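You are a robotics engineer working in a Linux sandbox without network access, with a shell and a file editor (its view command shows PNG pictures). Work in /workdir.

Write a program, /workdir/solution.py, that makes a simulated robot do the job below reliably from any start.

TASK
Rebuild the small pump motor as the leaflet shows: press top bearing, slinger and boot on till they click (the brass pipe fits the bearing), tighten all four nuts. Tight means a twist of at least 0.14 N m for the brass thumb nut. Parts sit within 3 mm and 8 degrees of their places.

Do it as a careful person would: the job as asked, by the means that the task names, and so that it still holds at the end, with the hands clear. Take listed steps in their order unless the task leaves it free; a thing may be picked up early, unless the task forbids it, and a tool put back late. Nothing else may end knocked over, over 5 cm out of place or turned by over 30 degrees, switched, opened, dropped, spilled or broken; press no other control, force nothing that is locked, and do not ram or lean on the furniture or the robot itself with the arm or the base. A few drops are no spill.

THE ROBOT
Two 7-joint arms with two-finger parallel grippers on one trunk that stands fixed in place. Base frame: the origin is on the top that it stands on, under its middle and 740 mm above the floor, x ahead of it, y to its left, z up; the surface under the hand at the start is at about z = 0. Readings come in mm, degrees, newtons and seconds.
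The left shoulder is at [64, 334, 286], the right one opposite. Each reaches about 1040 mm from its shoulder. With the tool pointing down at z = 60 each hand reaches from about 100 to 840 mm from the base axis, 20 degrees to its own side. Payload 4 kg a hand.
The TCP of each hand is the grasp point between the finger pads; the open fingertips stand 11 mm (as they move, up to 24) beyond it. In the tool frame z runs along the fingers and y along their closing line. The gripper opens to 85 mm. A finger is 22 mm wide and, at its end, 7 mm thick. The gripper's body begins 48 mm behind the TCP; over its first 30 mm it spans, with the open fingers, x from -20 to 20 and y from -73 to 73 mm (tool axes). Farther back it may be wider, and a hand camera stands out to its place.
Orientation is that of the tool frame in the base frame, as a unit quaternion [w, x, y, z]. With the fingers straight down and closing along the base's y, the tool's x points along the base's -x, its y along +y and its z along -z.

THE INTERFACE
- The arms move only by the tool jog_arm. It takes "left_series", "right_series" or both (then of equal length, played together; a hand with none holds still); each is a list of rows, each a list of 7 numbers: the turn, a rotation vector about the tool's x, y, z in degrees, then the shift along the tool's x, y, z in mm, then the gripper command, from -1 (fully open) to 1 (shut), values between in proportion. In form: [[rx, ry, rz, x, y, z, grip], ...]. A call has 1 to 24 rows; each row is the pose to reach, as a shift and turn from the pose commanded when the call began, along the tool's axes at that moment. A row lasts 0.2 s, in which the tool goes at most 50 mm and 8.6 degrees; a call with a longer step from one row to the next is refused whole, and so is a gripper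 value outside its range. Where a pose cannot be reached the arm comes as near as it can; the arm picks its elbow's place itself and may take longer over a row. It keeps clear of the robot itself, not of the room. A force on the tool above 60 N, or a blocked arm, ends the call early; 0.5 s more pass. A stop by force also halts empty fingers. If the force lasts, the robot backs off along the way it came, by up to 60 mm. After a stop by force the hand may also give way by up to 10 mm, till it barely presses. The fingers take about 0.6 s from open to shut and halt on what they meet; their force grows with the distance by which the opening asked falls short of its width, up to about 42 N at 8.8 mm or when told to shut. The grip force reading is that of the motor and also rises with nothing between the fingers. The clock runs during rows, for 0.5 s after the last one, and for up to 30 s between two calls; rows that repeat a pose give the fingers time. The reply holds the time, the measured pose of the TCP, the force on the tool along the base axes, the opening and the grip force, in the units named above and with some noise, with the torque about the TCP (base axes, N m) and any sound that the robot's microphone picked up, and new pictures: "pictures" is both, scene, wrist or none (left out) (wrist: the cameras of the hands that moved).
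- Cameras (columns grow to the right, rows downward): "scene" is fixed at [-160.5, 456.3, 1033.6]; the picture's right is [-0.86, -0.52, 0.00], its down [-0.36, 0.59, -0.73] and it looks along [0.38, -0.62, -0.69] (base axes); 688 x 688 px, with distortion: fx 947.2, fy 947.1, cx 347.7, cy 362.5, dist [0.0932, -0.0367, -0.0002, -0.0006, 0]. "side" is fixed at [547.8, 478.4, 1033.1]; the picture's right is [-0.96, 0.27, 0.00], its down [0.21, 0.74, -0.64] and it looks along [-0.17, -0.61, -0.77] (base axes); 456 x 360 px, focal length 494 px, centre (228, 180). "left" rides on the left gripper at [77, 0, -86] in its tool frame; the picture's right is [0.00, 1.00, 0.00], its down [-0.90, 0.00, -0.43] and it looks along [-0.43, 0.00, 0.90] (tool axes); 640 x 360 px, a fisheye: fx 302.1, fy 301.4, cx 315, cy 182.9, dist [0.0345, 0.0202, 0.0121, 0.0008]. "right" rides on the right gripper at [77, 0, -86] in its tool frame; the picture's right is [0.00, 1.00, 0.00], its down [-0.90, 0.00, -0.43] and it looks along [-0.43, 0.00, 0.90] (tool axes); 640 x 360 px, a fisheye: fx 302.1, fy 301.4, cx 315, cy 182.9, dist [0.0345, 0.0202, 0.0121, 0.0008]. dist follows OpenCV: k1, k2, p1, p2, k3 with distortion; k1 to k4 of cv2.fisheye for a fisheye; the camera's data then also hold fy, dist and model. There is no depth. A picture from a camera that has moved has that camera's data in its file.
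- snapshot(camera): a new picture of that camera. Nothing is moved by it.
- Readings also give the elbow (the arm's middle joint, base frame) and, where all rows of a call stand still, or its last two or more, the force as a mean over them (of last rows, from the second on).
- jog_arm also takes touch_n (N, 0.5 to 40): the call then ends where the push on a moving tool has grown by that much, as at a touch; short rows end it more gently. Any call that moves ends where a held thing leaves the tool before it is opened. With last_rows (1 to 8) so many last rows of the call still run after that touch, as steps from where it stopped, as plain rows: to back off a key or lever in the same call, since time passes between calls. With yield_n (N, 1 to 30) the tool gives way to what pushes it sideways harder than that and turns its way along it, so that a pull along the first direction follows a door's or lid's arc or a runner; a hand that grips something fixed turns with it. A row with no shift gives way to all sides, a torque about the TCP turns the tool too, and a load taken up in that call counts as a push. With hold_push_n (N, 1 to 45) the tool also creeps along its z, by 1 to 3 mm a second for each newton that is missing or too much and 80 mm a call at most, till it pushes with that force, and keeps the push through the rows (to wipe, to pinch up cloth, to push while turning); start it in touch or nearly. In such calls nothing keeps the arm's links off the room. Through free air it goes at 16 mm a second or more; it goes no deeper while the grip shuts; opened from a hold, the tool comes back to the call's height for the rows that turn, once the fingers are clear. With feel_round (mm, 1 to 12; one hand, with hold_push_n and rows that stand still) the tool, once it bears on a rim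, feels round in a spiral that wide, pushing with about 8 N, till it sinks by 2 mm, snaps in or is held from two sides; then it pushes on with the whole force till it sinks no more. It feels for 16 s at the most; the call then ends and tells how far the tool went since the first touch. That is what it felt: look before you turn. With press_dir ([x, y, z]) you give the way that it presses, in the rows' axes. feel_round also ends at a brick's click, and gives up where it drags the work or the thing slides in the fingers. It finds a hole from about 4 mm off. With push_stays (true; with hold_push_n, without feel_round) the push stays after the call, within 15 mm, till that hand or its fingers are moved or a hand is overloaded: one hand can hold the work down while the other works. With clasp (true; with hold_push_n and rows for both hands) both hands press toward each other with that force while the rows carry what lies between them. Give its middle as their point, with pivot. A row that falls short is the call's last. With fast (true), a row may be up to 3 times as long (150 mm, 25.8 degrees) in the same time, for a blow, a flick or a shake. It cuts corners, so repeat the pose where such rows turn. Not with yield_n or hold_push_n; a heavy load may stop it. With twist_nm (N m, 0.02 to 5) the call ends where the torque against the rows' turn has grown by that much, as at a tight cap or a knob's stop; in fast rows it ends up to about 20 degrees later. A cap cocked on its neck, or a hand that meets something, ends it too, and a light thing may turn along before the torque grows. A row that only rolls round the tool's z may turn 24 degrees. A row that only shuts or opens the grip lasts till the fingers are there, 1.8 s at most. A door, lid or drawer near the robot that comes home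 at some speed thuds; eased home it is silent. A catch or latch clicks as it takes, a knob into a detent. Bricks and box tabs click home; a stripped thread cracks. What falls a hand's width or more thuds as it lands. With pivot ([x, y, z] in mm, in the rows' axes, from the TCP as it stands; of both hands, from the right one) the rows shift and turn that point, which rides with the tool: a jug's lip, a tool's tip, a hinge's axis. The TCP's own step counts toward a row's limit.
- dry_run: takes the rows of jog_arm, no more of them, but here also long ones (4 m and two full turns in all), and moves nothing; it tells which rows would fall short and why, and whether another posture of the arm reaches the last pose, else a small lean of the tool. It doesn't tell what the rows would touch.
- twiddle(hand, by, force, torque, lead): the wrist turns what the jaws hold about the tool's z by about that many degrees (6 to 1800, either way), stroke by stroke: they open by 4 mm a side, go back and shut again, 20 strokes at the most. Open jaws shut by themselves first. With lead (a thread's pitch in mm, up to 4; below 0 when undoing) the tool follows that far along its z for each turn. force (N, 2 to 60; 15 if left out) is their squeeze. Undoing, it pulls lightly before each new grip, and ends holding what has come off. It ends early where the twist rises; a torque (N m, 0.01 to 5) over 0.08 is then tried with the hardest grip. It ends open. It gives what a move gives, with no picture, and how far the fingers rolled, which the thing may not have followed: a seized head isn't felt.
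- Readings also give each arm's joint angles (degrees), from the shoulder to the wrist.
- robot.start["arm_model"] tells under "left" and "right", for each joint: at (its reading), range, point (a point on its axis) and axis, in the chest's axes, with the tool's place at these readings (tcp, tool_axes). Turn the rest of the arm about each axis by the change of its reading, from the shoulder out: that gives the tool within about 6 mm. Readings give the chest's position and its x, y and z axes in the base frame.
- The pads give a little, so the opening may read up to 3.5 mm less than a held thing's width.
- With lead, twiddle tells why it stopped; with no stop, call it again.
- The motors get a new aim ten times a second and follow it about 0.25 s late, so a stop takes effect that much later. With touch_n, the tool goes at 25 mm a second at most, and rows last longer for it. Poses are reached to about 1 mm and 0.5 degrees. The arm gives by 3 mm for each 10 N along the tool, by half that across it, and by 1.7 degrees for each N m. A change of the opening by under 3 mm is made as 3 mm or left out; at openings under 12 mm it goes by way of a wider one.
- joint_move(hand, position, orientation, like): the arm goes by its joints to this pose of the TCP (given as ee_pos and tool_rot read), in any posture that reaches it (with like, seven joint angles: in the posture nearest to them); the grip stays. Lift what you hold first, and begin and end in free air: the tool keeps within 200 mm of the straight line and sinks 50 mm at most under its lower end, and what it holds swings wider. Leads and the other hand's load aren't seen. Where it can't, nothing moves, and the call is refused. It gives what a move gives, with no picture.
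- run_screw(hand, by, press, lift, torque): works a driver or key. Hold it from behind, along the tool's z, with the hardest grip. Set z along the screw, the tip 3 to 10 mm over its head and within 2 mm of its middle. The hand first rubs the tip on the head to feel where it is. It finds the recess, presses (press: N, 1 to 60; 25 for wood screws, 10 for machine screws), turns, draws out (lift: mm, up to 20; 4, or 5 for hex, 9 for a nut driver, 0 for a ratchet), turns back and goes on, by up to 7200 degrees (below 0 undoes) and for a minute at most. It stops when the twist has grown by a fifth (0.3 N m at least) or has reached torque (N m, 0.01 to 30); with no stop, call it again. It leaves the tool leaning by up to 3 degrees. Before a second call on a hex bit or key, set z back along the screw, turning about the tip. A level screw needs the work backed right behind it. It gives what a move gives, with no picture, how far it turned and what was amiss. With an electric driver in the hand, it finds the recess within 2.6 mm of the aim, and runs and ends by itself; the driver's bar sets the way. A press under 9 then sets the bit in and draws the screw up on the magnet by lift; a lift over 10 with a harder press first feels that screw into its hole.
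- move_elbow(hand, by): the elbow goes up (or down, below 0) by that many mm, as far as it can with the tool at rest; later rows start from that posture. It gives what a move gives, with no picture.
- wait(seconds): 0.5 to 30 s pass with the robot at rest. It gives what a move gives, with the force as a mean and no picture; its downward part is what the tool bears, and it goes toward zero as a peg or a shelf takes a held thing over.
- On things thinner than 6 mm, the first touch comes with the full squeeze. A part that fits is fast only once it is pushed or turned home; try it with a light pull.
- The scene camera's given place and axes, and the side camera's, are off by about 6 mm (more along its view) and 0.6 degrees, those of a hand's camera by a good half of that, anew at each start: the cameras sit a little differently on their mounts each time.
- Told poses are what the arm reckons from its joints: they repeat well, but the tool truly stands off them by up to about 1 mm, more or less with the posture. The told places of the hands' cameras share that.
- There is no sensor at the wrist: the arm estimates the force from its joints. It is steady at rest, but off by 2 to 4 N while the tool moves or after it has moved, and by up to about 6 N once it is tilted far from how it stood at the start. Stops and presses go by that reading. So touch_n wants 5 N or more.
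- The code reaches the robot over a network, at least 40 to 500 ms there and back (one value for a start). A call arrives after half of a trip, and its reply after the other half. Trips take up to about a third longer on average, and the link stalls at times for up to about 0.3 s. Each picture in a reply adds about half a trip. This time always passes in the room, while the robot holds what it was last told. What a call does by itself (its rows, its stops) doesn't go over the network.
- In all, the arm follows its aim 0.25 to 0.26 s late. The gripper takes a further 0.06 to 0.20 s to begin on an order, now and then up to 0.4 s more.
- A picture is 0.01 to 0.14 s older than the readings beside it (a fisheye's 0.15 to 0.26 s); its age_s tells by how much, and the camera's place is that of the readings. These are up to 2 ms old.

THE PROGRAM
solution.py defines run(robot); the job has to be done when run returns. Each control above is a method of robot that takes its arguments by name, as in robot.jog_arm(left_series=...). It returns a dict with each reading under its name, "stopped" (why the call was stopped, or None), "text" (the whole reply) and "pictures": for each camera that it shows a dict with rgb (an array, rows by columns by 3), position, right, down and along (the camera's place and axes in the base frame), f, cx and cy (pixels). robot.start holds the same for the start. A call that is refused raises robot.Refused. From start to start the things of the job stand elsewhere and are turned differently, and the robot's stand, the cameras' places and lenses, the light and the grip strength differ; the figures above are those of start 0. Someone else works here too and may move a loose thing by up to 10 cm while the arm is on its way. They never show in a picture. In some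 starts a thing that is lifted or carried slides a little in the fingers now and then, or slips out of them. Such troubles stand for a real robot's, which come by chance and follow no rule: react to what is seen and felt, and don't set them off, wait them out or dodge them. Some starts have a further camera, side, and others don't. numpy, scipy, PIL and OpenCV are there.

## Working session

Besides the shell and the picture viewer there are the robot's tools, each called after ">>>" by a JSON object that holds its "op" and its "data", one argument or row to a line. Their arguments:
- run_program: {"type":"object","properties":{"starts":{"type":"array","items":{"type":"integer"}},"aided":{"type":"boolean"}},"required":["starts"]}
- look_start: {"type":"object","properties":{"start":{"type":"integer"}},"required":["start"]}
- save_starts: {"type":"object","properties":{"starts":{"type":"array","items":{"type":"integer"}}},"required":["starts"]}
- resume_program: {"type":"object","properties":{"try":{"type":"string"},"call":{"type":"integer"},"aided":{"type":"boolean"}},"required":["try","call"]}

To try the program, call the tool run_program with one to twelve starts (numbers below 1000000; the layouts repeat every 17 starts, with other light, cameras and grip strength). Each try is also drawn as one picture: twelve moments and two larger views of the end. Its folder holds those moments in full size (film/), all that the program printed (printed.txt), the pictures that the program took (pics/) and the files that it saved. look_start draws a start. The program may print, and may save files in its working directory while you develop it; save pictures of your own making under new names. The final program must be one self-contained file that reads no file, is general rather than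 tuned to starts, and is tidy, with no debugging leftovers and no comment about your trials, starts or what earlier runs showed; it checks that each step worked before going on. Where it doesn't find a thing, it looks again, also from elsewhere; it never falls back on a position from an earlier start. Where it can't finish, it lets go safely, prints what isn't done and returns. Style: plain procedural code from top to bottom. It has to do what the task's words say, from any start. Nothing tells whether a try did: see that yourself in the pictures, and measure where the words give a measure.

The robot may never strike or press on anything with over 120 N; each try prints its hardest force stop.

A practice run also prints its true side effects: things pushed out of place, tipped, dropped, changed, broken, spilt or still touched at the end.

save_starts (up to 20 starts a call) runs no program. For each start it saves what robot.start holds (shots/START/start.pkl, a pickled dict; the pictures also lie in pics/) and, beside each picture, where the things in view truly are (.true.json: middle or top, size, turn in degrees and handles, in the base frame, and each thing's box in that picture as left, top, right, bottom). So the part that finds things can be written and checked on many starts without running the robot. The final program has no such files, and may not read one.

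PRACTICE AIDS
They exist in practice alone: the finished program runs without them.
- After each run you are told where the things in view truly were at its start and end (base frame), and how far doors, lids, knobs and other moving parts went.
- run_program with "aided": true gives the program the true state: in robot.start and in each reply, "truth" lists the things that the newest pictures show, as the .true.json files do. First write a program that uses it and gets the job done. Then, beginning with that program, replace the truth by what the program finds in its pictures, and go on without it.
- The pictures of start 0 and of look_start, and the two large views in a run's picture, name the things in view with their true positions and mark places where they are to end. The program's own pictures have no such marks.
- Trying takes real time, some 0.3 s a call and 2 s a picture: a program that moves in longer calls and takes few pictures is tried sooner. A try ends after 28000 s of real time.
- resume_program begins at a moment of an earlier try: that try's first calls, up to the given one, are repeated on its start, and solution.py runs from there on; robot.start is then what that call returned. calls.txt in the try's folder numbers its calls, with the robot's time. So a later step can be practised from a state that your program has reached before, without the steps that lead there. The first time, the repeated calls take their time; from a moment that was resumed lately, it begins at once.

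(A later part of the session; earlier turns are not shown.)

```bash
cd /workdir; wc -l dev/src/*.py; cat dev/src/55_survey.py
```

```text
    21 dev/src/10_head.py
    47 dev/src/12_dbg.py
    60 dev/src/15_parts.py
    98 dev/src/20_geom.py
    36 dev/src/25_hand.py
   128 dev/src/30_edges.py
    70 dev/src/35_jig.py
   292 dev/src/40_find.py
   138 dev/src/45_room.py
   256 dev/src/50_arm.py
   217 dev/src/55_survey.py
   438 dev/src/60_pick.py
   171 dev/src/70_fit.py
   205 dev/src/90_main.py
  2177 total

# ---------------------------------------------------------------- looking the bench over

# Rounds of views: the hand's height and heading, and its places relative to the jig.
SURVEYS = [
    (300, 0, [(60, 30), (60, -150), (60, -330), (-130, -330), (-250, -350), (-130, -150), (-130, 30), (-220, 90)]),
    (260, -90, [(-250, 200), (-80, 200), (90, 170), (90, -60), (-60, -60), (-200, -20), (-60, -230), (90, -250), (-200, -300)]),
]


def park_left():
    """Swings the left hand round its shoulder, out of the right one's way."""
    tcp, axes = tool('left')
    shoulder = S.base * [1, -1]
    side, reach = bearing_of(tcp[:2] - shoulder), np.linalg.norm(tcp[:2] - shoulder)
    way = [[*(shoulder + (reach + (310 - reach) * t) * unit(side + (30 - side) * t)), tcp[2] + (380 - tcp[2]) * t]
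           for t in np.linspace(0, 1, 21)[1:]]
    call('jog_arm', left_series=[[0, 0, 0, *((p - tcp) @ axes).tolist(), -1] for p in way], fast=True, pictures='none')


def view_from(pose):
    """Takes a picture from high over the bench, or returns None where the arm can't go there."""
    pose = np.array(pose, float)
    q = posture(pose)
    if q is None or S.heights is not None and hand_gap(free_room(), pose[:3], tool_axes(*pose[3:]), 85) < 8:
        return None
    with contextlib.suppress(NoWay):
        if S.heights is None:
            joint_move(pose, q)
        else:
            travel(pose)
        return look(pose, width=85)


def find_jig():
    """Finds the jig, and learns from views of it how the hand's camera sits on its mount."""
    rough = rough_jig([read_picture(picture) for picture in S.reply['pictures'].values()])
    park_left()
    cams = []
    for y in (None, -250, 0, -450):
        if y is not None:
            cams.append(view_from([380, y, 380, 0, 0]))
            rough = rough_jig(cams + [read_picture(call('snapshot', camera='scene')['pictures']['scene'])])
        if rough is not None:
            first = 90 if S.reply['right_joint angles'][6] > 0 else -90
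            views = [view_from([*rough, z, heading, 0]) for heading, z in ((first, 180), (0, 290), (-first, 180), (0, 180))]
            views = [cam for cam in views if cam]
            mount, S.jig, S.jig_yaw, quality = calibrate(views, rough)
            if quality > 0.45 and len(views) > 2:
                S.mount, S.bench = mount, S.jig[2]
                return [mounted(cam, mount) for cam in views]
    raise Trouble('the jig was not found')


def wanted():
    """The kinds of all the parts that should be on the bench."""
    return [kind for kind in SHAPES for _ in range(COUNTS.get(kind, 1) - S.fitted.count(kind))]


def missing():
    """The kinds of the parts that should be on the bench but are not known to be there."""
    return list((Counter(wanted()) - Counter(p.kind for p in S.loose)).elements())


def is_built_in(part):
    """Whether a match is merely a part that has been fitted, or the rim of the capacitor's cup."""
    return is_among(part, S.seated) or part.kind == 'spring' and np.linalg.norm(part.xy - on_jig(*CUP)[:2]) < 12


def study(kind, xy, floor=0):
    """Looks at the place of a part from close by and from three sides. Returns how the part rests there, or None."""
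    room, sights, cams, sides, size = free_room(), free_room(floor=floor), [], [], max(height_of(kind), 2 * radius_of(kind))
    for z in 50 + 0.8 * size + np.array([0, 40, 90, 150]):
        views = [(side, side + turn) for side in range(0, 360, 20) for turn in (90, -90)]
        for side, heading in sorted(views, key=lambda v: abs(wrap(v[1] - here()[3]))):
            pose = np.array([*(xy + 0.75 * (z + 86) * unit(side) - 40 * unit(heading)), floor + z, heading, 0])
            sight = np.linspace([*xy, floor + 10], pose[:3] + [*(77 * unit(heading)), 86], 40)
            sight = sight[(sight[:, 2] > floor + size) & (np.linalg.norm(sight[:, :2] - xy, axis=1) > size / 2 + 12)]
            if (len(cams) < 3 and all(abs(wrap(side - other)) > 70 for other in sides)
                    and gap(sights, sight, 0) > 3
                    and hand_gap(room, pose[:3], tool_axes(heading, 0), 85) > 15 and reachable(pose)):
                cams += filter(None, [view_from(pose)])
                sides.append(side)
    part = cams and make_out(screened(cams) if floor else cams, kind, xy, floor)
    log('study', kind, xy, floor, len(cams), cams and [(o.xy.round(1).tolist(), round(o.tilt), round(o.yaw), round(o.floor), round(o.sure, 2), round(o.merit, 2)) for o in S.options if o is part or frame_of(o)[1][:, 2] @ frame_of(part)[1][:, 2] < 0.8][:3])
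    return part if cams and part.merit > (0.75 if len(cams) > 1 else 1.2) and not is_built_in(part) else None


def bare_ground(cams):
    """The cells of the map that show the mat or hold a loose part."""
    ground = map_ground()
    bare = np.float32(colour_map(cams, 'mat', ground + [0, 0, 6])[1] > 0.5) * (ground[..., 0] < S.jig[0] + 190)
    for xy, radius, height in itertools.chain(*map(footprint, S.loose)):
        draw_disc(bare, xy, radius + 5 + height / 3, 1)
    return cv2.erode(bare * (S.heights == 0), np.ones((3, 3)))


def main_colour(kind):
    return [tube[4] for tube in SHAPES[kind] if tube[4]][-1]


def guesses_on_bench(cams, kind, hints):
    """How a part that has strayed may rest at these places, and where the bench used to be bare and is now covered."""
    ground, radius = map_ground(), radius_of(kind)
    like, _, covered = colour_map(cams, main_colour(kind), ground + [0, 0, min(radius, height_of(kind), 12)])
    new = S.bare * covered ** 3 * (0.4 + like)
    for xy, reach, _ in itertools.chain(*map(footprint, S.loose)):
        draw_disc(new, xy, reach + 4, 0)
    spots = peaks_of(ring_mean(new, 0, max(radius, height_of(kind) / 4)), ground, radius + 5, 4)
    hints = hints + [xy for xy in spots if all(np.linalg.norm(xy - other) > radius for other in hints)]
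    S.dbg = ring_mean(new, 0, max(radius, height_of(kind) / 4)), spots  #DBG
    return [make_out(best_views(cams, kind, xy, 3), kind, xy) for xy in hints]


def guesses_on_jig(cams, kind):
    """How a part that has strayed may rest where the jig or the motor can bear it, and something has its colour."""
    ground, radius, cams, spots = jig_ground(), radius_of(kind), screened(cams), []
    heights = motor_heights(ground)
    for floor in np.unique(heights)[1:]:
        borne = (ring_mean(np.float32(heights == floor), 0, radius) > 0.01) & (cv2.erode(heights, np.ones((5, 5))) <= floor)
        like = colour_map(cams, main_colour(kind), ground + [0, 0, floor + min(radius, height_of(kind) / 2)])[0]
        score = borne * (ring_mean(like, 0, radius) - ring_mean(like, radius + 2, radius + 8))
        places = peaks_of(score, ground, radius, 3)
        if kind == 'spring':
            places = [xy for xy in ground[5::10, 5::10, :2][borne[5::10, 5::10]]]
        spots += [match(best_views(cams, kind, xy, 3, floor), resting(kind, xy, floor=floor), radius, 1, 0.2) for xy in places]
    kept = []
    for spot in sorted(spots, key=lambda p: -p.sure):
        if len(kept) < 4 and not is_among(spot, kept) and not is_built_in(spot):
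            kept.append(spot)
    guesses = [make_out(best_views(cams, kind, p.xy, 3, p.floor), kind, p.xy, p.floor) for p in kept]
    return [p for p in guesses if not is_built_in(p)]


def best_of(parts):
    return max(parts, key=promise, default=None)


def is_certain(part):
    return part is not None and promise(part) > 2


def verify(guesses, tried, seen):
    """Studies the likeliest new guesses at a part's pose from close by, until what has been seen holds a certain one."""
    guesses = sorted((p for p in guesses if promise(p) > 0.4 and not is_among(p, tried)), key=promise, reverse=True)
    log('search', [(g.kind[:3], g.xy.round().tolist(), round(g.tilt), round(g.floor), round(g.sure, 2), round(g.merit, 2)) for g in guesses])
    for guess in guesses[:3]:
        if not is_certain(best_of(seen)) and not is_among(guess, tried):
            tried.append(guess)
            seen += filter(None, [study(guess.kind, guess.xy, guess.floor)])


def threaded_bearing():
    """The bearing that has slipped onto the shaft of the rotor as it stands on the bench, or None."""
    rotor = next((p for p in S.loose if p.kind == 'rotor' and not p.tilt and not p.floor), None)
    pose = hand_pose_over(rotor) if rotor else None
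    if pose is not None:
        grip(45)
        for floor in (BEARING_SEAT, 51):
            if inspect('bearing', (rotor.xy - S.jig[:2]) @ spin(S.jig_yaw)[:2, :2], floor, pose[3]):
                return resting('bearing', rotor.xy, floor=floor, tight=floor == BEARING_SEAT)
    return None


def search(cams, kind, hints, notes, last):
    """Looks for a part that has strayed. Returns it if it is certain; the last search also takes a doubtful one."""
    tried, seen = notes.setdefault(kind, ([], []))
    seen[:] = [p for p in seen if not is_among(p, S.loose)]
    verify(guesses_on_bench(cams, kind, hints), tried, seen)
    if not is_certain(best_of(seen)):
        with contextlib.suppress(NoWay):
            threaded = kind == 'bearing' and threaded_bearing()
            if threaded:
                return threaded
        verify(guesses_on_jig(cams, kind), tried, seen)
    for part in seen:
        part.doubtful = not is_certain(part)
    return best_of([part for part in seen if last or not part.doubtful])


def is_unmoved(cams, part):
    """Whether a part seems to be where it was. A low one is left till it is needed, and then looked at from close by."""
    return not is_among(part, S.let_down) and (
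        height_of(part.kind) < 15 or part.floor or match(best_views(cams, part.kind, part.xy), part, 4).sure > 0.18)


def survey(cams):
    """Finds the parts and maps what else is on the bench. Where one is missing, it looks again from elsewhere.

    Later on, a part that isn't where it was may have fallen, so it is searched for in any pose.
    """
    known, studied, notes = S.loose, [], {}
    for z, heading, spots in SURVEYS:
        for xy in S.jig[:2] + spots:
            if np.linalg.norm(xy - S.base) > 200:
                cams += filter(None, [view_from([*xy, z, heading, 0])])
        if not cams:
            continue
        S.loose = found = find_parts(cams, wanted())
        log('found', len(S.loose), 'of', len(wanted()), [(p.kind, p.xy.round().tolist(), round(p.sure, 2)) for p in S.loose])
        if S.bare is not None:
            S.loose = studied + [p for p in known if not is_among(p, studied) and is_unmoved(cams, p)]
            map_bench(cams)
            for kind in sorted(missing(), key=lambda kind: -radius_of(kind) * height_of(kind)):
                hints = [p.xy for p in found + known if p.kind == kind and not p.floor and not is_among(p, S.loose)]
                part = search(cams, kind, hints, notes, last=spots is SURVEYS[-1][2])
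                if part:
                    studied.append(part)
                    S.loose.append(part)
        map_bench(cams)
        if not missing() and (S.bare is not None or min(p.sure for p in found) > 0.2):
            break
    if S.bare is None:
        S.bare = bare_ground(cams)
    for part in S.loose:
        if part.kind == 'stator' and not part.tilt:
            part.yaw = nameplate(cams, part.xy)[0]
```

```bash
cd /workdir; cat dev/src/60_pick.py
```

```text
# ---------------------------------------------------------------- taking parts and putting them down

def rise_of(part):
    """How far a part rises over the fingertips that hold it."""
    return 2 * radius_of(part.kind) if part.tilt else height_of(part.kind) - GRIPS[part.kind][1]


def is_askew(part, heading):
    return part.tilt % 180 and abs(wrap(part.yaw - heading, 180)) > 8


def handle_of(part):
    """The radius and the ends of the stretch by which a fallen part is held: its widest tube, but the bell's hub."""
    return (20, 24, 32) if part.kind == 'bell' and part.tilt < 90 else max(tube[1:4] for tube in SHAPES[part.kind])


def span_of(part, heading):
    """How wide a part is between fingers with this heading."""
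    if not part.tilt:
        return 2 * GRIPS[part.kind][0]
    slant = abs(math.sin(math.radians(part.tilt)) * math.sin(math.radians(part.yaw - heading)))
    across, length, cos = 2 * handle_of(part)[0], height_of(part.kind), math.sqrt(1 - slant ** 2)
    return across * cos + length * slant if length < 35 else (across + 22 * slant) / (cos + 1e-6)


def grasp_pose(part, heading, lean):
    """The pose that holds a part; a leaning hand holds it near the fingers' low corner."""
    sin, cos = math.sin(math.radians(abs(lean))), math.cos(math.radians(lean))
    if part.tilt:
        foot, axes = frame_of(part)
        z0, z1 = handle_of(part)[1:]
        point = foot + axes[:, 2] * np.clip((z0 + z1) / 2, *((z1 - 20, z1) if part.tilt < 135 else (z0, z0 + 20)))
        spare = point[2] - S.bench - part.floor - 1.5
        across = max(0, 11 - spare / (sin + cos)) * np.clip(lean / 45, -1, 1)
        inside = min(8, (spare - (11 - abs(across)) * sin) / cos)
    else:
        _, height, under = GRIPS[part.kind]
        across, inside = np.clip(lean / 4, -9, 9), 0
        point = np.array([*part.xy, S.bench + part.floor + max(height, under + 1.5 + (11 - abs(across)) * sin)])
    tips = fingertip(min(85, span_of(part, heading)))
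    return np.array([*(point - tool_axes(heading, lean) @ [across, 0, tips - inside]), heading, lean])


def hover_pose(part, grasp):
    return backed(grasp, rise_of(part) + 32 + (35 if radius_of(part.kind) > 25 and not part.tilt else 0))


def suits_jig(kind, yaw):
    """Whether a part with this yaw in the hand can be fitted: on the stator the fingers must pass between the studs."""
    return kind != 'stator' or abs(wrap(yaw, 90)) < 17 and abs(wrap(yaw)) > 45


def ways_to_take(part):
    """Groups of headings and leans, each with what it costs; the better groups first.

    A standing part is best taken upright, a fallen one with the wrist leaning toward its top, so that the hand can stand it up.
    Where there is no room for that, it is taken askew, to be laid elsewhere.
    """
    around, leans = part.yaw + np.arange(0, 360, 5), range(-60, 46, 5)
    if not part.tilt:
        return [[(heading, 0, 0) for heading in around if suits_jig(part.kind, part.yaw - heading)],
                [(heading, lean, abs(lean) / 4) for heading in around for lean in leans]]
    if part.tilt == 180:
        return [[(heading, lean, abs(abs(lean) - 50) / 2) for heading in around for lean in leans]]
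    ways = [(part.yaw + turn, lean, lean * side) for turn, side in ((0, 1), (180, -1)) for lean in leans]
    either = part.kind in EITHER_WAY_UP and part.tilt == 90
    return [[(heading, lean, abs((abs(toward) if either else toward) - min(45, part.tilt / 2))) for heading, lean, toward in ways],
            [(heading, lean, abs(wrap(heading - part.yaw, 90)) / 2 + abs(lean) / 4)
             for heading in around for lean in leans if span_of(part, heading) < 76]]


def grasps(part, room):
    """Yields the poses and openings with which the part can be taken, the best first."""
    for ways, least in zip(ways_to_take(part), (0 if part.tilt == 180 else 2, 0)):
        options = []
        for (heading, lean, cost), margin in itertools.product(ways, (6, 3)):
            pose, width = grasp_pose(part, heading, lean), min(85, span_of(part, heading) + 2 * margin)
            side = (pose[:2] + 310 * math.sin(math.radians(lean)) * unit(heading)) - S.base
            if np.linalg.norm(side) > 200 and abs(wrap(heading - bearing_of(side))) < 170:
                spare = hand_gap(room, pose[:3], tool_axes(heading, lean), width)
                if spare > least:
                    options.append((cost + 40 / spare + 12 / margin + abs(wrap(heading)) / 90, pose, width))
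        for _, pose, width in sorted(options, key=lambda o: o[0]):
            hover = hover_pose(part, pose)
            if hand_gap(room, hover[:3], tool_axes(*pose[3:]), width) > 0 and reachable(pose, hover, spare=3 * (part.tilt > 0)):
                yield pose, width


def can_take(part, room):
    return next(grasps(part, room), None) is not None


def face_nameplate(part):
    """Looks at the stator from its sides until it is clear which way its nameplate faces. Returns whether it is."""
    cams, tried, aim, doubt, room = [], [], part.yaw, 360, free_room()
    for _ in range(7):
        poses = [np.array([*(part.xy + out * unit(side)), z, side + turn, 0])
                 for side in range(0, 360, 15) for out, z, turn in ((60, 150, 0), (100, 230, 0), (190, 260, 180))
                 if all(abs(wrap(side - old)) > 25 for old in tried)]
        poses.sort(key=lambda p: abs(wrap(bearing_of(p[:2] - part.xy) - aim)) + p[2] / 4)
        pose = next((p for p in poses if hand_gap(room, p[:3], tool_axes(*p[3:]), 85) > 12 and reachable(p)), None)
        if pose is None:
            break
        tried.append(bearing_of(pose[:2] - part.xy))
        cams += filter(None, [view_from(pose)])
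        if not cams:
            continue
        part.yaw, doubt, seen = nameplate(cams, examine(cams, 'stator', part.xy).xy)
        log('nameplate', part.yaw, doubt)
        if doubt < 9:
            break
        aim = part.yaw if doubt < 90 else np.convolve(np.tile(seen, 3), np.hanning(121), 'same')[360:720].argmin()
    return doubt < 30


def gauge(cam, carried=True):
    """Measures how the held part sits in the fingers; one that was carried may have slid down and tipped in them."""
    held, tall = S.held, height_of(S.held.kind) > 50
    if held_askew():
        return
    hang = ([0, 0, fingertip(held.width) - 3] - held.foot) @ held.axes[:, 2]
    middle = held.foot + held.axes[:, 2] * hang

    def sits(x):
        tilt = turn_about((0, 1, 0), x[3])
        return middle + tilt @ (held.foot - middle + x[:3]), tilt @ held.axes

    def seen(x):
        foot, axes = sits(x)
        return cam.tcp + cam.tool @ foot, cam.tool @ axes

    across, down, tip = (0.75, 2.2, 1.5) if carried else (1.5, 0.2, 0.2)
    spread = np.array([across, 0.15 if len(S.centres) > 1 else 0.7, down, tip if tall else 0.01])
    steps = np.stack(np.meshgrid(*(np.arange(-n, n + 1) * 0.5 for n in (8, round(3 * spread[1]), round(6 * down)))), -1)
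    steps, options = steps.reshape(-1, 3), []
    slides = np.arange(0, max(1, height_of(held.kind) - hang + 3), 9) if carried else [0]
    for slide, tilt in itertools.product(slides, range(-12, 13) if tall and carried else [0]):
        prior = np.r_[[0, np.median(S.centres or [0]) - held.foot[1], 0] - slide * held.axes[:, 2], 0]
        origin, axes = seen(prior + [0, 0, 0, tilt])
        edges = outline_in(cam, held.kind, origin, axes)
        scores = edge_score(cam, edges, steps @ cam.tool.T) - 0.004 * (((steps / spread[:3]) ** 2).sum(1) + abs(tilt))
        options.append((scores.max() - 0.1 * (slide > 0), prior, prior + [*steps[scores.argmax()], tilt],
                        placed(edges, -origin @ axes, axes.T)))
    S.options = options  #DBG
    score, prior, start, edges = max(options, key=lambda o: o[0])
    x, share = fit_edges(lambda x: [(cam, placed(edges, *seen(x)))], start, spread, (2, 1.5, 1.5), prior)
    log('gauge', held.kind, round(score, 2), x.round(2).tolist(), share)
    if share > 0.3:
        held.foot, held.axes = sits(x)
        if radius_of(held.kind) >= 15 and not carried:
            S.centres.append(held.foot[1])
    versus_truth()  #DBG


def reach_round(part, pose):
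    """Lowers the open fingers round a part. Where one of them lands on it, they try a little to either side.

    On the jig they may come down on a low ledge beside it.
    """
    across, middle = tool_axes(*pose[3:])[:, 1], np.median(S.centres or [0]) / 2
    for shift in (0, math.copysign(1.2, middle), -math.copysign(1.2, middle)):
        goal = pose - np.r_[across * (middle + shift), 0, 0]
        move(backed(goal, rise_of(part) + 5))
        if not jog(goal, step=4, touch_n=9):
            return
        if part.floor and here()[2] < goal[2] + 6:
            return move(backed(here(), 1))
    S.let_down.append(part)
    raise Trouble('the fingers do not go round the ' + part.kind)


def close_on(part):
    """Shuts the fingers on a part. Returns a picture of it, and the least opening at which they still hold it."""
    cam, span = look(here(), width=0), span_of(part, here()[3])
    least = min(height_of(part.kind), 1.4 * radius_of(part.kind)) if is_askew(part, here()[3]) else span
    if not least - 4 < opening() < span + 2:
        S.let_down.append(part)
        raise Trouble('the fingers missed the ' + part.kind)
    return cam, min(least, opening() + 1) - 3.5


def room_round(part, *others):
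    return free_room([part, *others], floor=part.floor)


def hover_over(part):
    """Brings the open hand over a part. Returns the pose that is to hold it."""
    for pose, width in itertools.islice(grasps(part, room_round(part)), 0, 40, 5):
        with contextlib.suppress(NoWay):
            log('take', part.kind, pose, width)
            travel(hover_pose(part, pose), width)
            return pose
    S.let_down.append(part)
    raise Trouble('the hand has no room to take the ' + part.kind)


def strokes(part):
    """Yields the poses, openings and level shifts with which one finger can push a part into the open, the best first."""
    foot, axes = frame_of(part)
    rims, options = rim_points(part.kind) @ axes.T + foot, []
    for floor in {part.floor, PLATE if rims[:, 2].max() > PLATE + 5 else part.floor}:
        before, after = free_room(floor=floor), free_room([part], floor=floor)
        for heading, side in itertools.product(range(0, 360, 10), (1, -1)):
            way = side * tool_axes(heading, 0)[:, 1]
            path = min(gap(after, rims + way * by, 0) for by in (15, 30, 45, 60, 75))
            clear = min(gap(after, np.array([[*(part.xy + 60 * way[:2]), z]]), 0) - z / 2 for z in (0, 60, 120))
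            for lean, width, aside in itertools.product((0, -15, 15, -30, 30, -45), (85, 50, 0), (0, -6, 6)) if path >= 0 else ():
                behind = ((rims[:, :2] - part.xy) @ way[:2]).min() - 4 + (width / 2 if width else -7.5)
                tips = [*(part.xy + behind * way[:2]), S.bench + floor + 2 + 11 * math.sin(math.radians(abs(lean)))]
                turned = tool_axes(heading, lean)
                tcp = tips - turned @ [aside, 0, fingertip(width)]
                spare = hand_gap(before, tcp, turned, width)
                if spare > 0 and all(hand_gap(after, tcp + way * by, turned, width) > 0 for by in (20, 40, 64)):
                    cost = 20 / spare + abs(lean) / 6 + abs(aside) / 2 + floor - min(clear, 20) - min(path, 6)
                    options.append((cost, np.array([*tcp, heading, lean]), width, np.r_[way * 64, 0, 0]))
    for _, pose, width, shift in sorted(options, key=lambda o: o[0]):
        if reachable(pose, pose + shift, raised(pose, 60)):
            yield pose, width, shift


def rake(part):
    """Pushes a part over the bench with one finger, away from what keeps the hand from taking it. Returns whether it could."""
    for pose, width, shift in itertools.islice(strokes(part), 0, 40, 5):
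        with contextlib.suppress(NoWay):
            log('rake', part.kind, part.xy, pose, width, shift)
            travel(raised(pose, 60), width)
            break
    else:
        return False
    move(raised(pose, 60), hold=3)
    if jog(pose, step=4, touch_n=9):
        move(raised(here(), 2))
    jog(here() + shift, step=4, touch_n=12)
    move(here() - shift / 20)
    part.xy, part.floor = part.xy + (here() - pose)[:2], 0
    move(raised(here(), 60))
    seen = study(part.kind, part.xy)
    if not seen:
        S.let_down.append(part)
        raise Trouble('the %s did not stay where it was pushed' % part.kind)
    part.xy, part.tilt, part.yaw = seen.xy, seen.tilt, seen.yaw
    return True


def make_room(part):
    """Where the hand has no room to take a part, it sets a neighbour aside or pushes the part into the open."""
    for _ in range(3):
        if can_take(part, room_round(part)):
            return
        neighbours = (p for p in sorted(S.loose, key=lambda p: np.linalg.norm(p.xy - part.xy))[1:5] if p.kind != 'pipe')
        other = next((p for p in neighbours if can_take(part, room_round(part, p)) and can_take(p, room_round(p))), None)
        if other:
            take(other)
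            set_aside(away_from=part.xy)
        elif part.floor > PLATE + 6 or not rake(part):
            return


def take(part):
    """Takes a part and lifts it a little, clear of the wall."""
    make_room(part)
    pose = hover_over(part)
    if not pinpoint(look(hover_pose(part, pose)), part):
        raise Trouble('the %s is no longer where it was' % part.kind)
    if part.kind == 'pipe' and S.home is None:
        S.home = part.xy
    pose = grasp_pose(part, *pose[3:])
    if part.kind in EITHER_WAY_UP and part.tilt and frame_of(part)[1][:, 2] @ tool_axes(*pose[3:])[:, 2] > 0:
        part.tilt, part.yaw = 180 - part.tilt, part.yaw + 180
    reach_round(part, pose)
    (cam, least), (foot, axes) = close_on(part), frame_of(part)
    foot, axes = (foot - cam.tcp) @ cam.tool, tool_axes(*pose[3:]).T @ axes
    if not is_askew(part, pose[3]):
        foot[1] = 0
    S.held = SimpleNamespace(kind=part.kind, foot=foot, axes=axes, width=opening(), least=least, part=part)
    S.loose = [p for p in S.loose if p is not part]
    gauge(cam, carried=False)
    move(raised(here(), 30), step=15)
    overhang = S.wall - load_points(*tool())[:, 1].min()
    if overhang > 0:
        move(here() + [0, overhang + 10, 0, 0, 0], step=10)


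def held_lean():
    return bearing_of(-S.held.axes[[2, 0], 2])


def held_askew():
    return abs(S.held.axes[1, 2]) > 0.1


def held_yaw(heading):
    """Which way the held part faces when the hand has this heading."""
    return bearing_of(tool_axes(heading, held_lean()) @ S.held.axes[:, 0])


def holding_at(foot, heading):
    """The pose at which the held part stands upright with its foot at that point."""
    return np.array([*(foot - tool_axes(heading, held_lean()) @ S.held.foot), heading, held_lean()])


def held_foot():
    tcp, axes = tool()
    return tcp + axes @ S.held.foot


def depth():
    return held_foot()[2] - S.bench


def sink(pose):
    """Lowers the hand to the pose, or until what it holds bears on something."""
    for _ in range(4):
        before = here()[2]
        if before > pose[2] + 9:
            jog(raised(pose, 7), step=4, touch_n=7)
        jog(raised(pose, max(0, here()[2] - 9 - pose[2])), step=1, touch_n=5)
        if here()[2] < pose[2] + 5 or here()[2] > before - 3:
            return


def let_go():
    width, S.held = S.held.width, None
    grip(min(85, width + 11))


def leans_to_put_down():
    """The leans with which the hand can put the held part down, the best first.

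    A squat part settles by itself from a small tilt; one that can't be stood up in one go is laid on its side.
    """
    upright, squat, now = held_lean(), height_of(S.held.kind) < 30, here()[4]
    if held_askew():
        return [now]
    if not S.held.part.tilt:
        return [upright] + [upright - math.copysign(18, upright)] * (squat and abs(upright) > 30)
    upright = now + wrap(upright - now) if S.held.part.tilt < 150 else now - math.copysign(abs(wrap(upright - now)), now)
    best, less, side = (np.clip(upright - math.copysign(tilt, upright - now), -60, 45) for tilt in (0, 15, 80 if squat else 90))
    return [lean for lean in (best, less) if abs(upright - lean) < (30 if squat else 4)] + [side]


def landing(xy, heading, lean):
    """The pose at which the held part comes down on the bench at xy, and how far the fingertips are over the bench then."""
    axes = tool_axes(heading, lean)
    middle = axes @ (S.held.foot + S.held.axes[:, 2] * height_of(S.held.kind) / 2)
    tips = (hand_points(round(S.held.width))[0] @ axes[2]).min()
    low = min(load_points(np.zeros(3), axes)[:, 2].min(), tips - 1.5)
    return np.array([*(xy - middle[:2]), S.bench - low, heading, lean]), tips - low


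def put_down(xy, heading, lean):
    """Puts the held part on the bench, and returns it. How a part that had fallen rests now is looked at anew."""
    held, offset = S.held, lean - held_lean()
    travel(raised(landing(xy, heading, lean)[0], max(30, 15 + rise_of(held.part))))
    gauge(look(here()))
    pose, spare = landing(xy, heading, np.clip(held_lean() + offset, -62, 47))
    move(raised(pose, 16))
    sink(raised(pose, -min(3, spare - 1)))
    if here()[2] > pose[2] + 7:
        draw_disc(S.heights, xy, reach_of(held.kind), here()[2] - pose[2] + 5)
        raise Trouble('something is in the way of the ' + held.kind)
    part = resting(held.kind, xy, 0, held_yaw(heading))
    let_go()
    S.loose.append(part)
    move(hover_pose(held.part, here()))
    if held.part.tilt:
        part = study(held.kind, xy)
        S.loose[-1:] = filter(None, [part])
        if not part:
            raise Trouble('the %s did not stay where it was put' % held.kind)
    part.tight = held.part.tight
    return part


def has_room(room, pose, width, least):
    """Whether the hand can come to this pose and leave it with this much room."""
    return (all(hand_gap(room, backed(pose, by)[:3], tool_axes(*pose[3:]), width) > least for by in (0, 60))
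            and reachable(pose, backed(pose, 70 + 6 * least), raised(pose, 100), spare=least / 2))


def set_aside(away_from=None):
    """Puts the held part on a free spot from which it can best be taken: standing if it can be, else on its side."""
    room, kind, now, options = free_room(finished=True), S.held.kind, here(), []
    width = min(85, S.held.width + 13)
    for spot in ground_grid(S.jig[:2] + [-330, -430], S.jig[:2] + [130, 240], 15).reshape(-1, 3):
        spare = gap(room, np.array([spot])) - reach_of(kind)
        if spare > 15 and 275 < np.linalg.norm(spot[:2] - S.base) < 600 and (
                away_from is None or np.linalg.norm(spot[:2] - away_from) > 130):
            detour = np.linalg.norm(spot[:2] - now[:2]) / 10 + np.linalg.norm(spot - S.jig) / 20
            cramped = max(0, S.wall + 260 - spot[1], 260 - np.linalg.norm(spot[:2])) / 2
            options.append((detour + cramped - min(spare, 60), spot[:2]))
    for lean, least, (_, xy) in itertools.product(leans_to_put_down(), (10, 4), sorted(options, key=lambda o: o[0])):
        turned = now[3] + bearing_of(xy - S.base) - bearing_of(now[:2] - S.base)
        for heading in turned + np.array(sorted(range(-150, 181, 30), key=abs)):
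            top = tool_axes(heading, lean) @ S.held.axes[:, 2]
            if top[2] < 0.8:
                lying = resting(kind, xy, 90, bearing_of(top))
                again = [grasp_pose(lying, lying.yaw + turn, way) for turn, way in ((180, -45), (0, 45))]
            else:
                again = [grasp_pose(resting(kind, xy), wrap(held_yaw(heading) + 90, 180) * (kind == 'stator'), 0)]
            pose = landing(xy, heading, lean)[0]
            if (gap(room, load_points(pose[:3], tool_axes(heading, lean))) > 10 and has_room(room, pose, width, least)
                    and any(has_room(room, p, width, least) for p in again)):
                log('set aside', kind, pose)
                with contextlib.suppress(NoWay):
                    return put_down(xy, heading, lean)
    raise Trouble('there is no free spot for the ' + kind)


def standing(kind):
    """The part of this kind that is next to be used, stood up if it has fallen. A bearing that proved tight comes last."""
    parts = [p for p in S.loose if p.kind == kind]
    if not parts:
        raise Trouble('the %s was not found' % kind)
    part = min(parts, key=lambda p: (p.tight, -p.tilt, np.linalg.norm(p.xy - S.jig[:2])))
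    for count in range(7):
        if not part.tilt:
            return part
        take(part)
        part = set_aside(away_from=part.xy if count > 1 else None)
    raise Trouble('the %s could not be stood up' % kind)


def fetch(kind):
    """Takes a part of this kind with the hand upright.

    One that needs a leaning hand is first stood elsewhere, and so is a stator whose nameplate doesn't show.
    """
    part = standing(kind)
    for _ in range(4):
        known = kind != 'stator' or face_nameplate(part)
        take(part)
        if known and abs(held_lean()) < 3 and suits_jig(kind, held_yaw(0)):
            return
        part = set_aside(away_from=None if known else part.xy)
    raise Trouble('the %s could not be taken upright' % kind)
```

```bash
cd /workdir; cat dev/src/90_main.py; cat dev/build.py
```

```text
# ---------------------------------------------------------------- the steps of the leaflet

def has_dropped_in(kind, xy, seats, heading):
    """Whether a part that has strayed has come down in its place."""
    rest = [p for p in S.loose
            if p.kind != kind or not (p.doubtful or p.floor and np.linalg.norm(p.xy - on_jig(*xy)[:2]) < 4)]
    if (len(rest) < len(S.loose) or kind in missing()) and any(inspect(kind, xy, seat, heading) for seat in seats):
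        S.loose = rest
        return True
    return False


def fit(kind, xy, entry, release, seat, heading=0):
    """Fits a part at a point of the jig (the shaft's tip if None): lowers it, lets go, and checks where it sits."""
    xy = S.tip if xy is None else xy
    if not has_dropped_in(kind, xy, {seat, release}, heading):
        if kind == 'bearing' and kind not in S.fitted:
            fetch_plain_bearing()
        else:
            fetch(kind)
        turn = {'stator': wrap(180 + S.jig_yaw - held_yaw(0)), 'bell': wrap(S.jig_yaw - held_yaw(0), 90)}.get(kind, heading)
        lower_onto(xy, entry, release, turn)
        if kind == 'nut':
            screw(1500)
        else:
            if kind == 'slinger' and push_home():
                S.clicked.append(kind)
            let_go()
        if not inspect(kind, xy, seat, here()[3]):
            raise Trouble('the %s does not sit in its place' % kind)
    S.fitted.append(kind)
    S.seated.append(resting(kind, on_jig(*xy)[:2], floor=seat))


def clear_the_jig():
    """Moves those parts away from the jig that the hand could not take, or would brush, as the motor grows."""
    room = free_room(S.loose, finished=True)
    for part in list(S.loose):
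        distance = np.linalg.norm(part.xy - S.jig[:2])
        if part.kind not in ('spring', 'stator', 'pipe') and distance < 170 and any(part is p for p in S.loose):
            if part.kind == 'rotor' and distance < 125 or not can_take(part, room):
                take(part)
                set_aside()


def set_pipe_on():
    """Stands the pipe on the top bearing, and notes how it was held."""
    if not (S.pipe and has_dropped_in('pipe', S.tip, [126], 0)):
        take(standing('pipe'))
        heading = next((h for h in sorted(range(-150, 151, 30), key=abs)
                        if reachable(*(holding_at(on_jig(0, 0, z), h) for z in (125, 180)))), 0)
        S.pipe = SimpleNamespace(held=S.held, pose=holding_at(on_jig(*S.tip, 127), heading))
        lower_onto(S.tip, SHAFT_TOP, 125.7, heading)
        S.pipe.pose = here()
        let_go()
        move(hover_pose(S.pipe.held.part, here()))
        log('pipe seen', inspect('pipe', S.tip, 126, here()[3]))
    S.fitted.append('pipe')


def press_bearing():
    if not press_top(S.tip, 190, 0):
        raise Trouble('the top bearing did not click')


def put_pipe_back():
    """Takes the pipe off the shaft, or from where it has strayed to, and stands it as it stood."""
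    if 'pipe' in S.fitted or has_dropped_in('pipe', S.tip, [125], 0):
        held, pose = S.pipe.held, raised(S.pipe.pose, -1.2)
        travel(hover_pose(held.part, pose), held.width + 13)
        move(backed(pose, 22), hold=2)
        move(pose, step=4, touch_n=9)
        close_on(held.part)
        S.held, S.fitted = held, [kind for kind in S.fitted if kind != 'pipe']
        move(raised(here(), 50), step=10)
    else:
        pipe = standing('pipe')
        if np.linalg.norm(pipe.xy - S.home) < 20:
            return
        take(pipe)
    room, same = free_room(), -held_yaw(0)
    for turn, shift in itertools.product(sorted(range(-170, 181, 10), key=abs), sorted(disc_grid(20, 10), key=np.linalg.norm)):
        pose = landing(S.home + shift[:2], same + turn, held_lean())[0]
        axes = tool_axes(*pose[3:])
        if min(hand_gap(room, pose[:3], axes, 32), gap(room, load_points(pose[:3], axes))) > 0 and reachable(pose, raised(pose, 30)):
            return put_down(S.home + shift[:2], same + turn, held_lean())
    raise Trouble('there is no room to put the pipe back')


def tighten_nuts():
    """Tightens the nuts crosswise, round after round, until none of them turns any more."""
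    firm = 0
    for stud in [STUDS[i] for i in (0, 2, 1, 3)] * 4:
        pose = raised(grasp_pose(resting('nut', on_jig(*stud)[:2]), stud_heading(stud), 0), 120.5)
        travel(raised(pose, 45), 2 * GRIPS['nut'][0] + 11)
        move(raised(pose, 14))
        move(pose, step=4, touch_n=9)
        rolled, tight = screw(3000)
        if not (inspect('nut', stud, 120, here()[3]) and tight):
            raise Trouble('a nut does not tighten')
        firm = firm + 1 if rolled < 25 else 1
        if firm == 4:
            return
    raise Trouble('the nuts keep turning')


def press_slinger():
    """Presses the slinger once more where it has not clicked yet."""
    if 'slinger' not in S.clicked:
        slinger = resting('slinger', S.jig[:2])
        pose = raised(grasp_pose(slinger, 0, 0), 131.5)
        travel(raised(pose, 45), 28)
        move(pose, step=4, touch_n=9)
        close_on(slinger)
        clicked = push_home()
        grip(28)
        move(raised(here(), 50), step=15)
        if not clicked:
            raise Trouble('the slinger did not click')


def press_boot():
    if not press_top(CUP, 83.5, 90):
        raise Trouble('the boot did not click')


# Each step: what it does, its function and that function's arguments.
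STEPS = [
    ('clear the room round the jig', clear_the_jig),
    ('fit the wave spring', fit, 'spring', (0, 0), 27, 26, 14),
    ('fit the bottom bearing', fit, 'bearing', (0, 0), 27, 24.5, 22),
    ('fit the stator', fit, 'stator', (0, 0), STUD_TOP, 22, 22),
    ('fit the rotor', fit, 'rotor', (0, 0), 106, 22, 22),
    ('fit the fan', fit, 'fan', None, SHAFT_TOP, 76, 76),
    ('fit the sleeve', fit, 'sleeve', None, SHAFT_TOP, 103.5, 103.5),
    ('fit the top bearing', fit, 'bearing', None, SHAFT_TOP, 117, 116.7),
    ('set the pipe on the top bearing', set_pipe_on),
    ('press the top bearing on', press_bearing),
    ('put the pipe back', put_pipe_back),
    ('fit the end bell', fit, 'bell', (0, 0), SHAFT_TOP, 98, 98),
    *[('fit spacer %d' % (i + 1), fit, 'spacer', stud, STUD_TOP, 110, 110, stud_heading(stud)) for i, stud in enumerate(STUDS)],
    *[('run on nut %d' % (i + 1), fit, 'nut', stud, STUD_TOP, 124.8, 121.5, stud_heading(stud)) for i, stud in enumerate(STUDS)],
    ('tighten the nuts', tighten_nuts),
    ('fit the slinger', fit, 'slinger', None, SHAFT_TOP, 131.5, 130.5),
    ('press the slinger on', press_slinger),
    ('fit the capacitor', fit, 'capacitor', CUP, 32, 12, 12, 90),
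    ('fit the boot', fit, 'boot', CUP, 76, 62.7, 62.7, 90),
    ('press the boot on', press_boot),
]


def get_clear():
    """Lifts the hand straight out of whatever it was at, and puts down what it holds."""
    if not S.held:
        grip(min(85, opening() + 8))
    low = min(load_points(*tool())[:, 2].min(), here()[2] - 25) - S.bench
    over_jig = np.linalg.norm(here()[:2] - S.jig[:2]) < 110
    rise = (SHAFT_TOP + 15 if over_jig else 70) - low
    if rise > 0 and jog(raised(here(), rise), step=5, touch_n=15) and S.held:
        let_go()
        jog(raised(here(), rise), step=5, touch_n=15)
    if S.held:
        set_aside()


def attempt(step, *arguments):
    """Does a step. After a trouble it gets clear, looks the bench over anew and tries again."""
    S.refused, S.beyond = [], []
    for count in range(8):
        try:
            if count:
                get_clear()
                survey([])
            return step(*arguments)
        except (Trouble, ArithmeticError, LookupError, TypeError, ValueError, cv2.error) as trouble:
            print('Trouble: %s.' % trouble)
            log('TROUBLE', trouble, '' if isinstance(trouble, Trouble) else 'BUG ' + traceback.format_exc())
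    raise Trouble('eight tries failed')


def run(robot):
    vars(S).update(robot=robot, reply=robot.start, mount=np.zeros(6), heights=None, bare=None, wall=-999, held=None,
                   pipe=None, home=None, width=85, centres=[], loose=[], let_down=[], refused=[], beyond=[], trail=[],
                   fitted=[], seated=[], clicked=[], tip=np.zeros(2))
    S.aim, S.aim_axes = tool()
    read_arm(robot.start)
    steps = list(STEPS)
    try:
        if not restore(steps):  #DBG
         survey(find_jig())
        while steps:
            checkpoint(len(STEPS) - len(steps), steps[0][0])  #DBG
            attempt(*steps[0][1:])
            steps.pop(0)
    except Trouble as trouble:
        print('Stopped: %s. Not done: %s.' % (trouble, '; '.join(step[0] for step in steps)))
    try:
        if S.heights is not None:
            get_clear()
            view_from([*(S.jig[:2] + [0, -60]), 300, 0, 0])
    except Trouble as trouble:
        print('The hand could not be drawn clear: %s.' % trouble)
    if not steps:
        print('The motor is rebuilt.')
#!/usr/bin/env python3
# build.py [final] | [resume RUNFOLDER STEP]
import sys,glob,re,base64,zlib,ast
final='final' in sys.argv
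src=''.join(open(f).read() for f in sorted(glob.glob('/workdir/dev/src/*.py')) if not(final and 'dbg' in f))
if final:
    src=''.join(l for l in src.splitlines(True) if not l.rstrip().endswith('#DBG') and not l.strip().startswith('log('))
else:
    state='None'
    if 'resume' in sys.argv:
        d,step=sys.argv[2:4]
        state=repr(base64.b64encode(zlib.compress(open(f'{d}/state_{step}.pkl','rb').read())).decode())
        n=re.findall(r'=== step %s after call (\d+)'%step,open(d+'/log.txt').read())[-1]
        print('resume',d,'call',n); src+=f'\nFIRST={step!r}\nCALLS[0]={n}\n'
    last=[a[5:] for a in sys.argv if a.startswith('last=')]
    src+=f'\nSTATE={state}\nLAST={last[0] if last else 99}\n'
if not final: src+='''
_run = run
def run(robot):
    try: _run(robot)
    except Done: pass
'''
if final: src=src.replace('\n         survey(find_jig())','\n        survey(find_jig())')
ast.parse(src); open('/workdir/solution.py','w').write(src); print(len(src.splitlines()),'lines')
```

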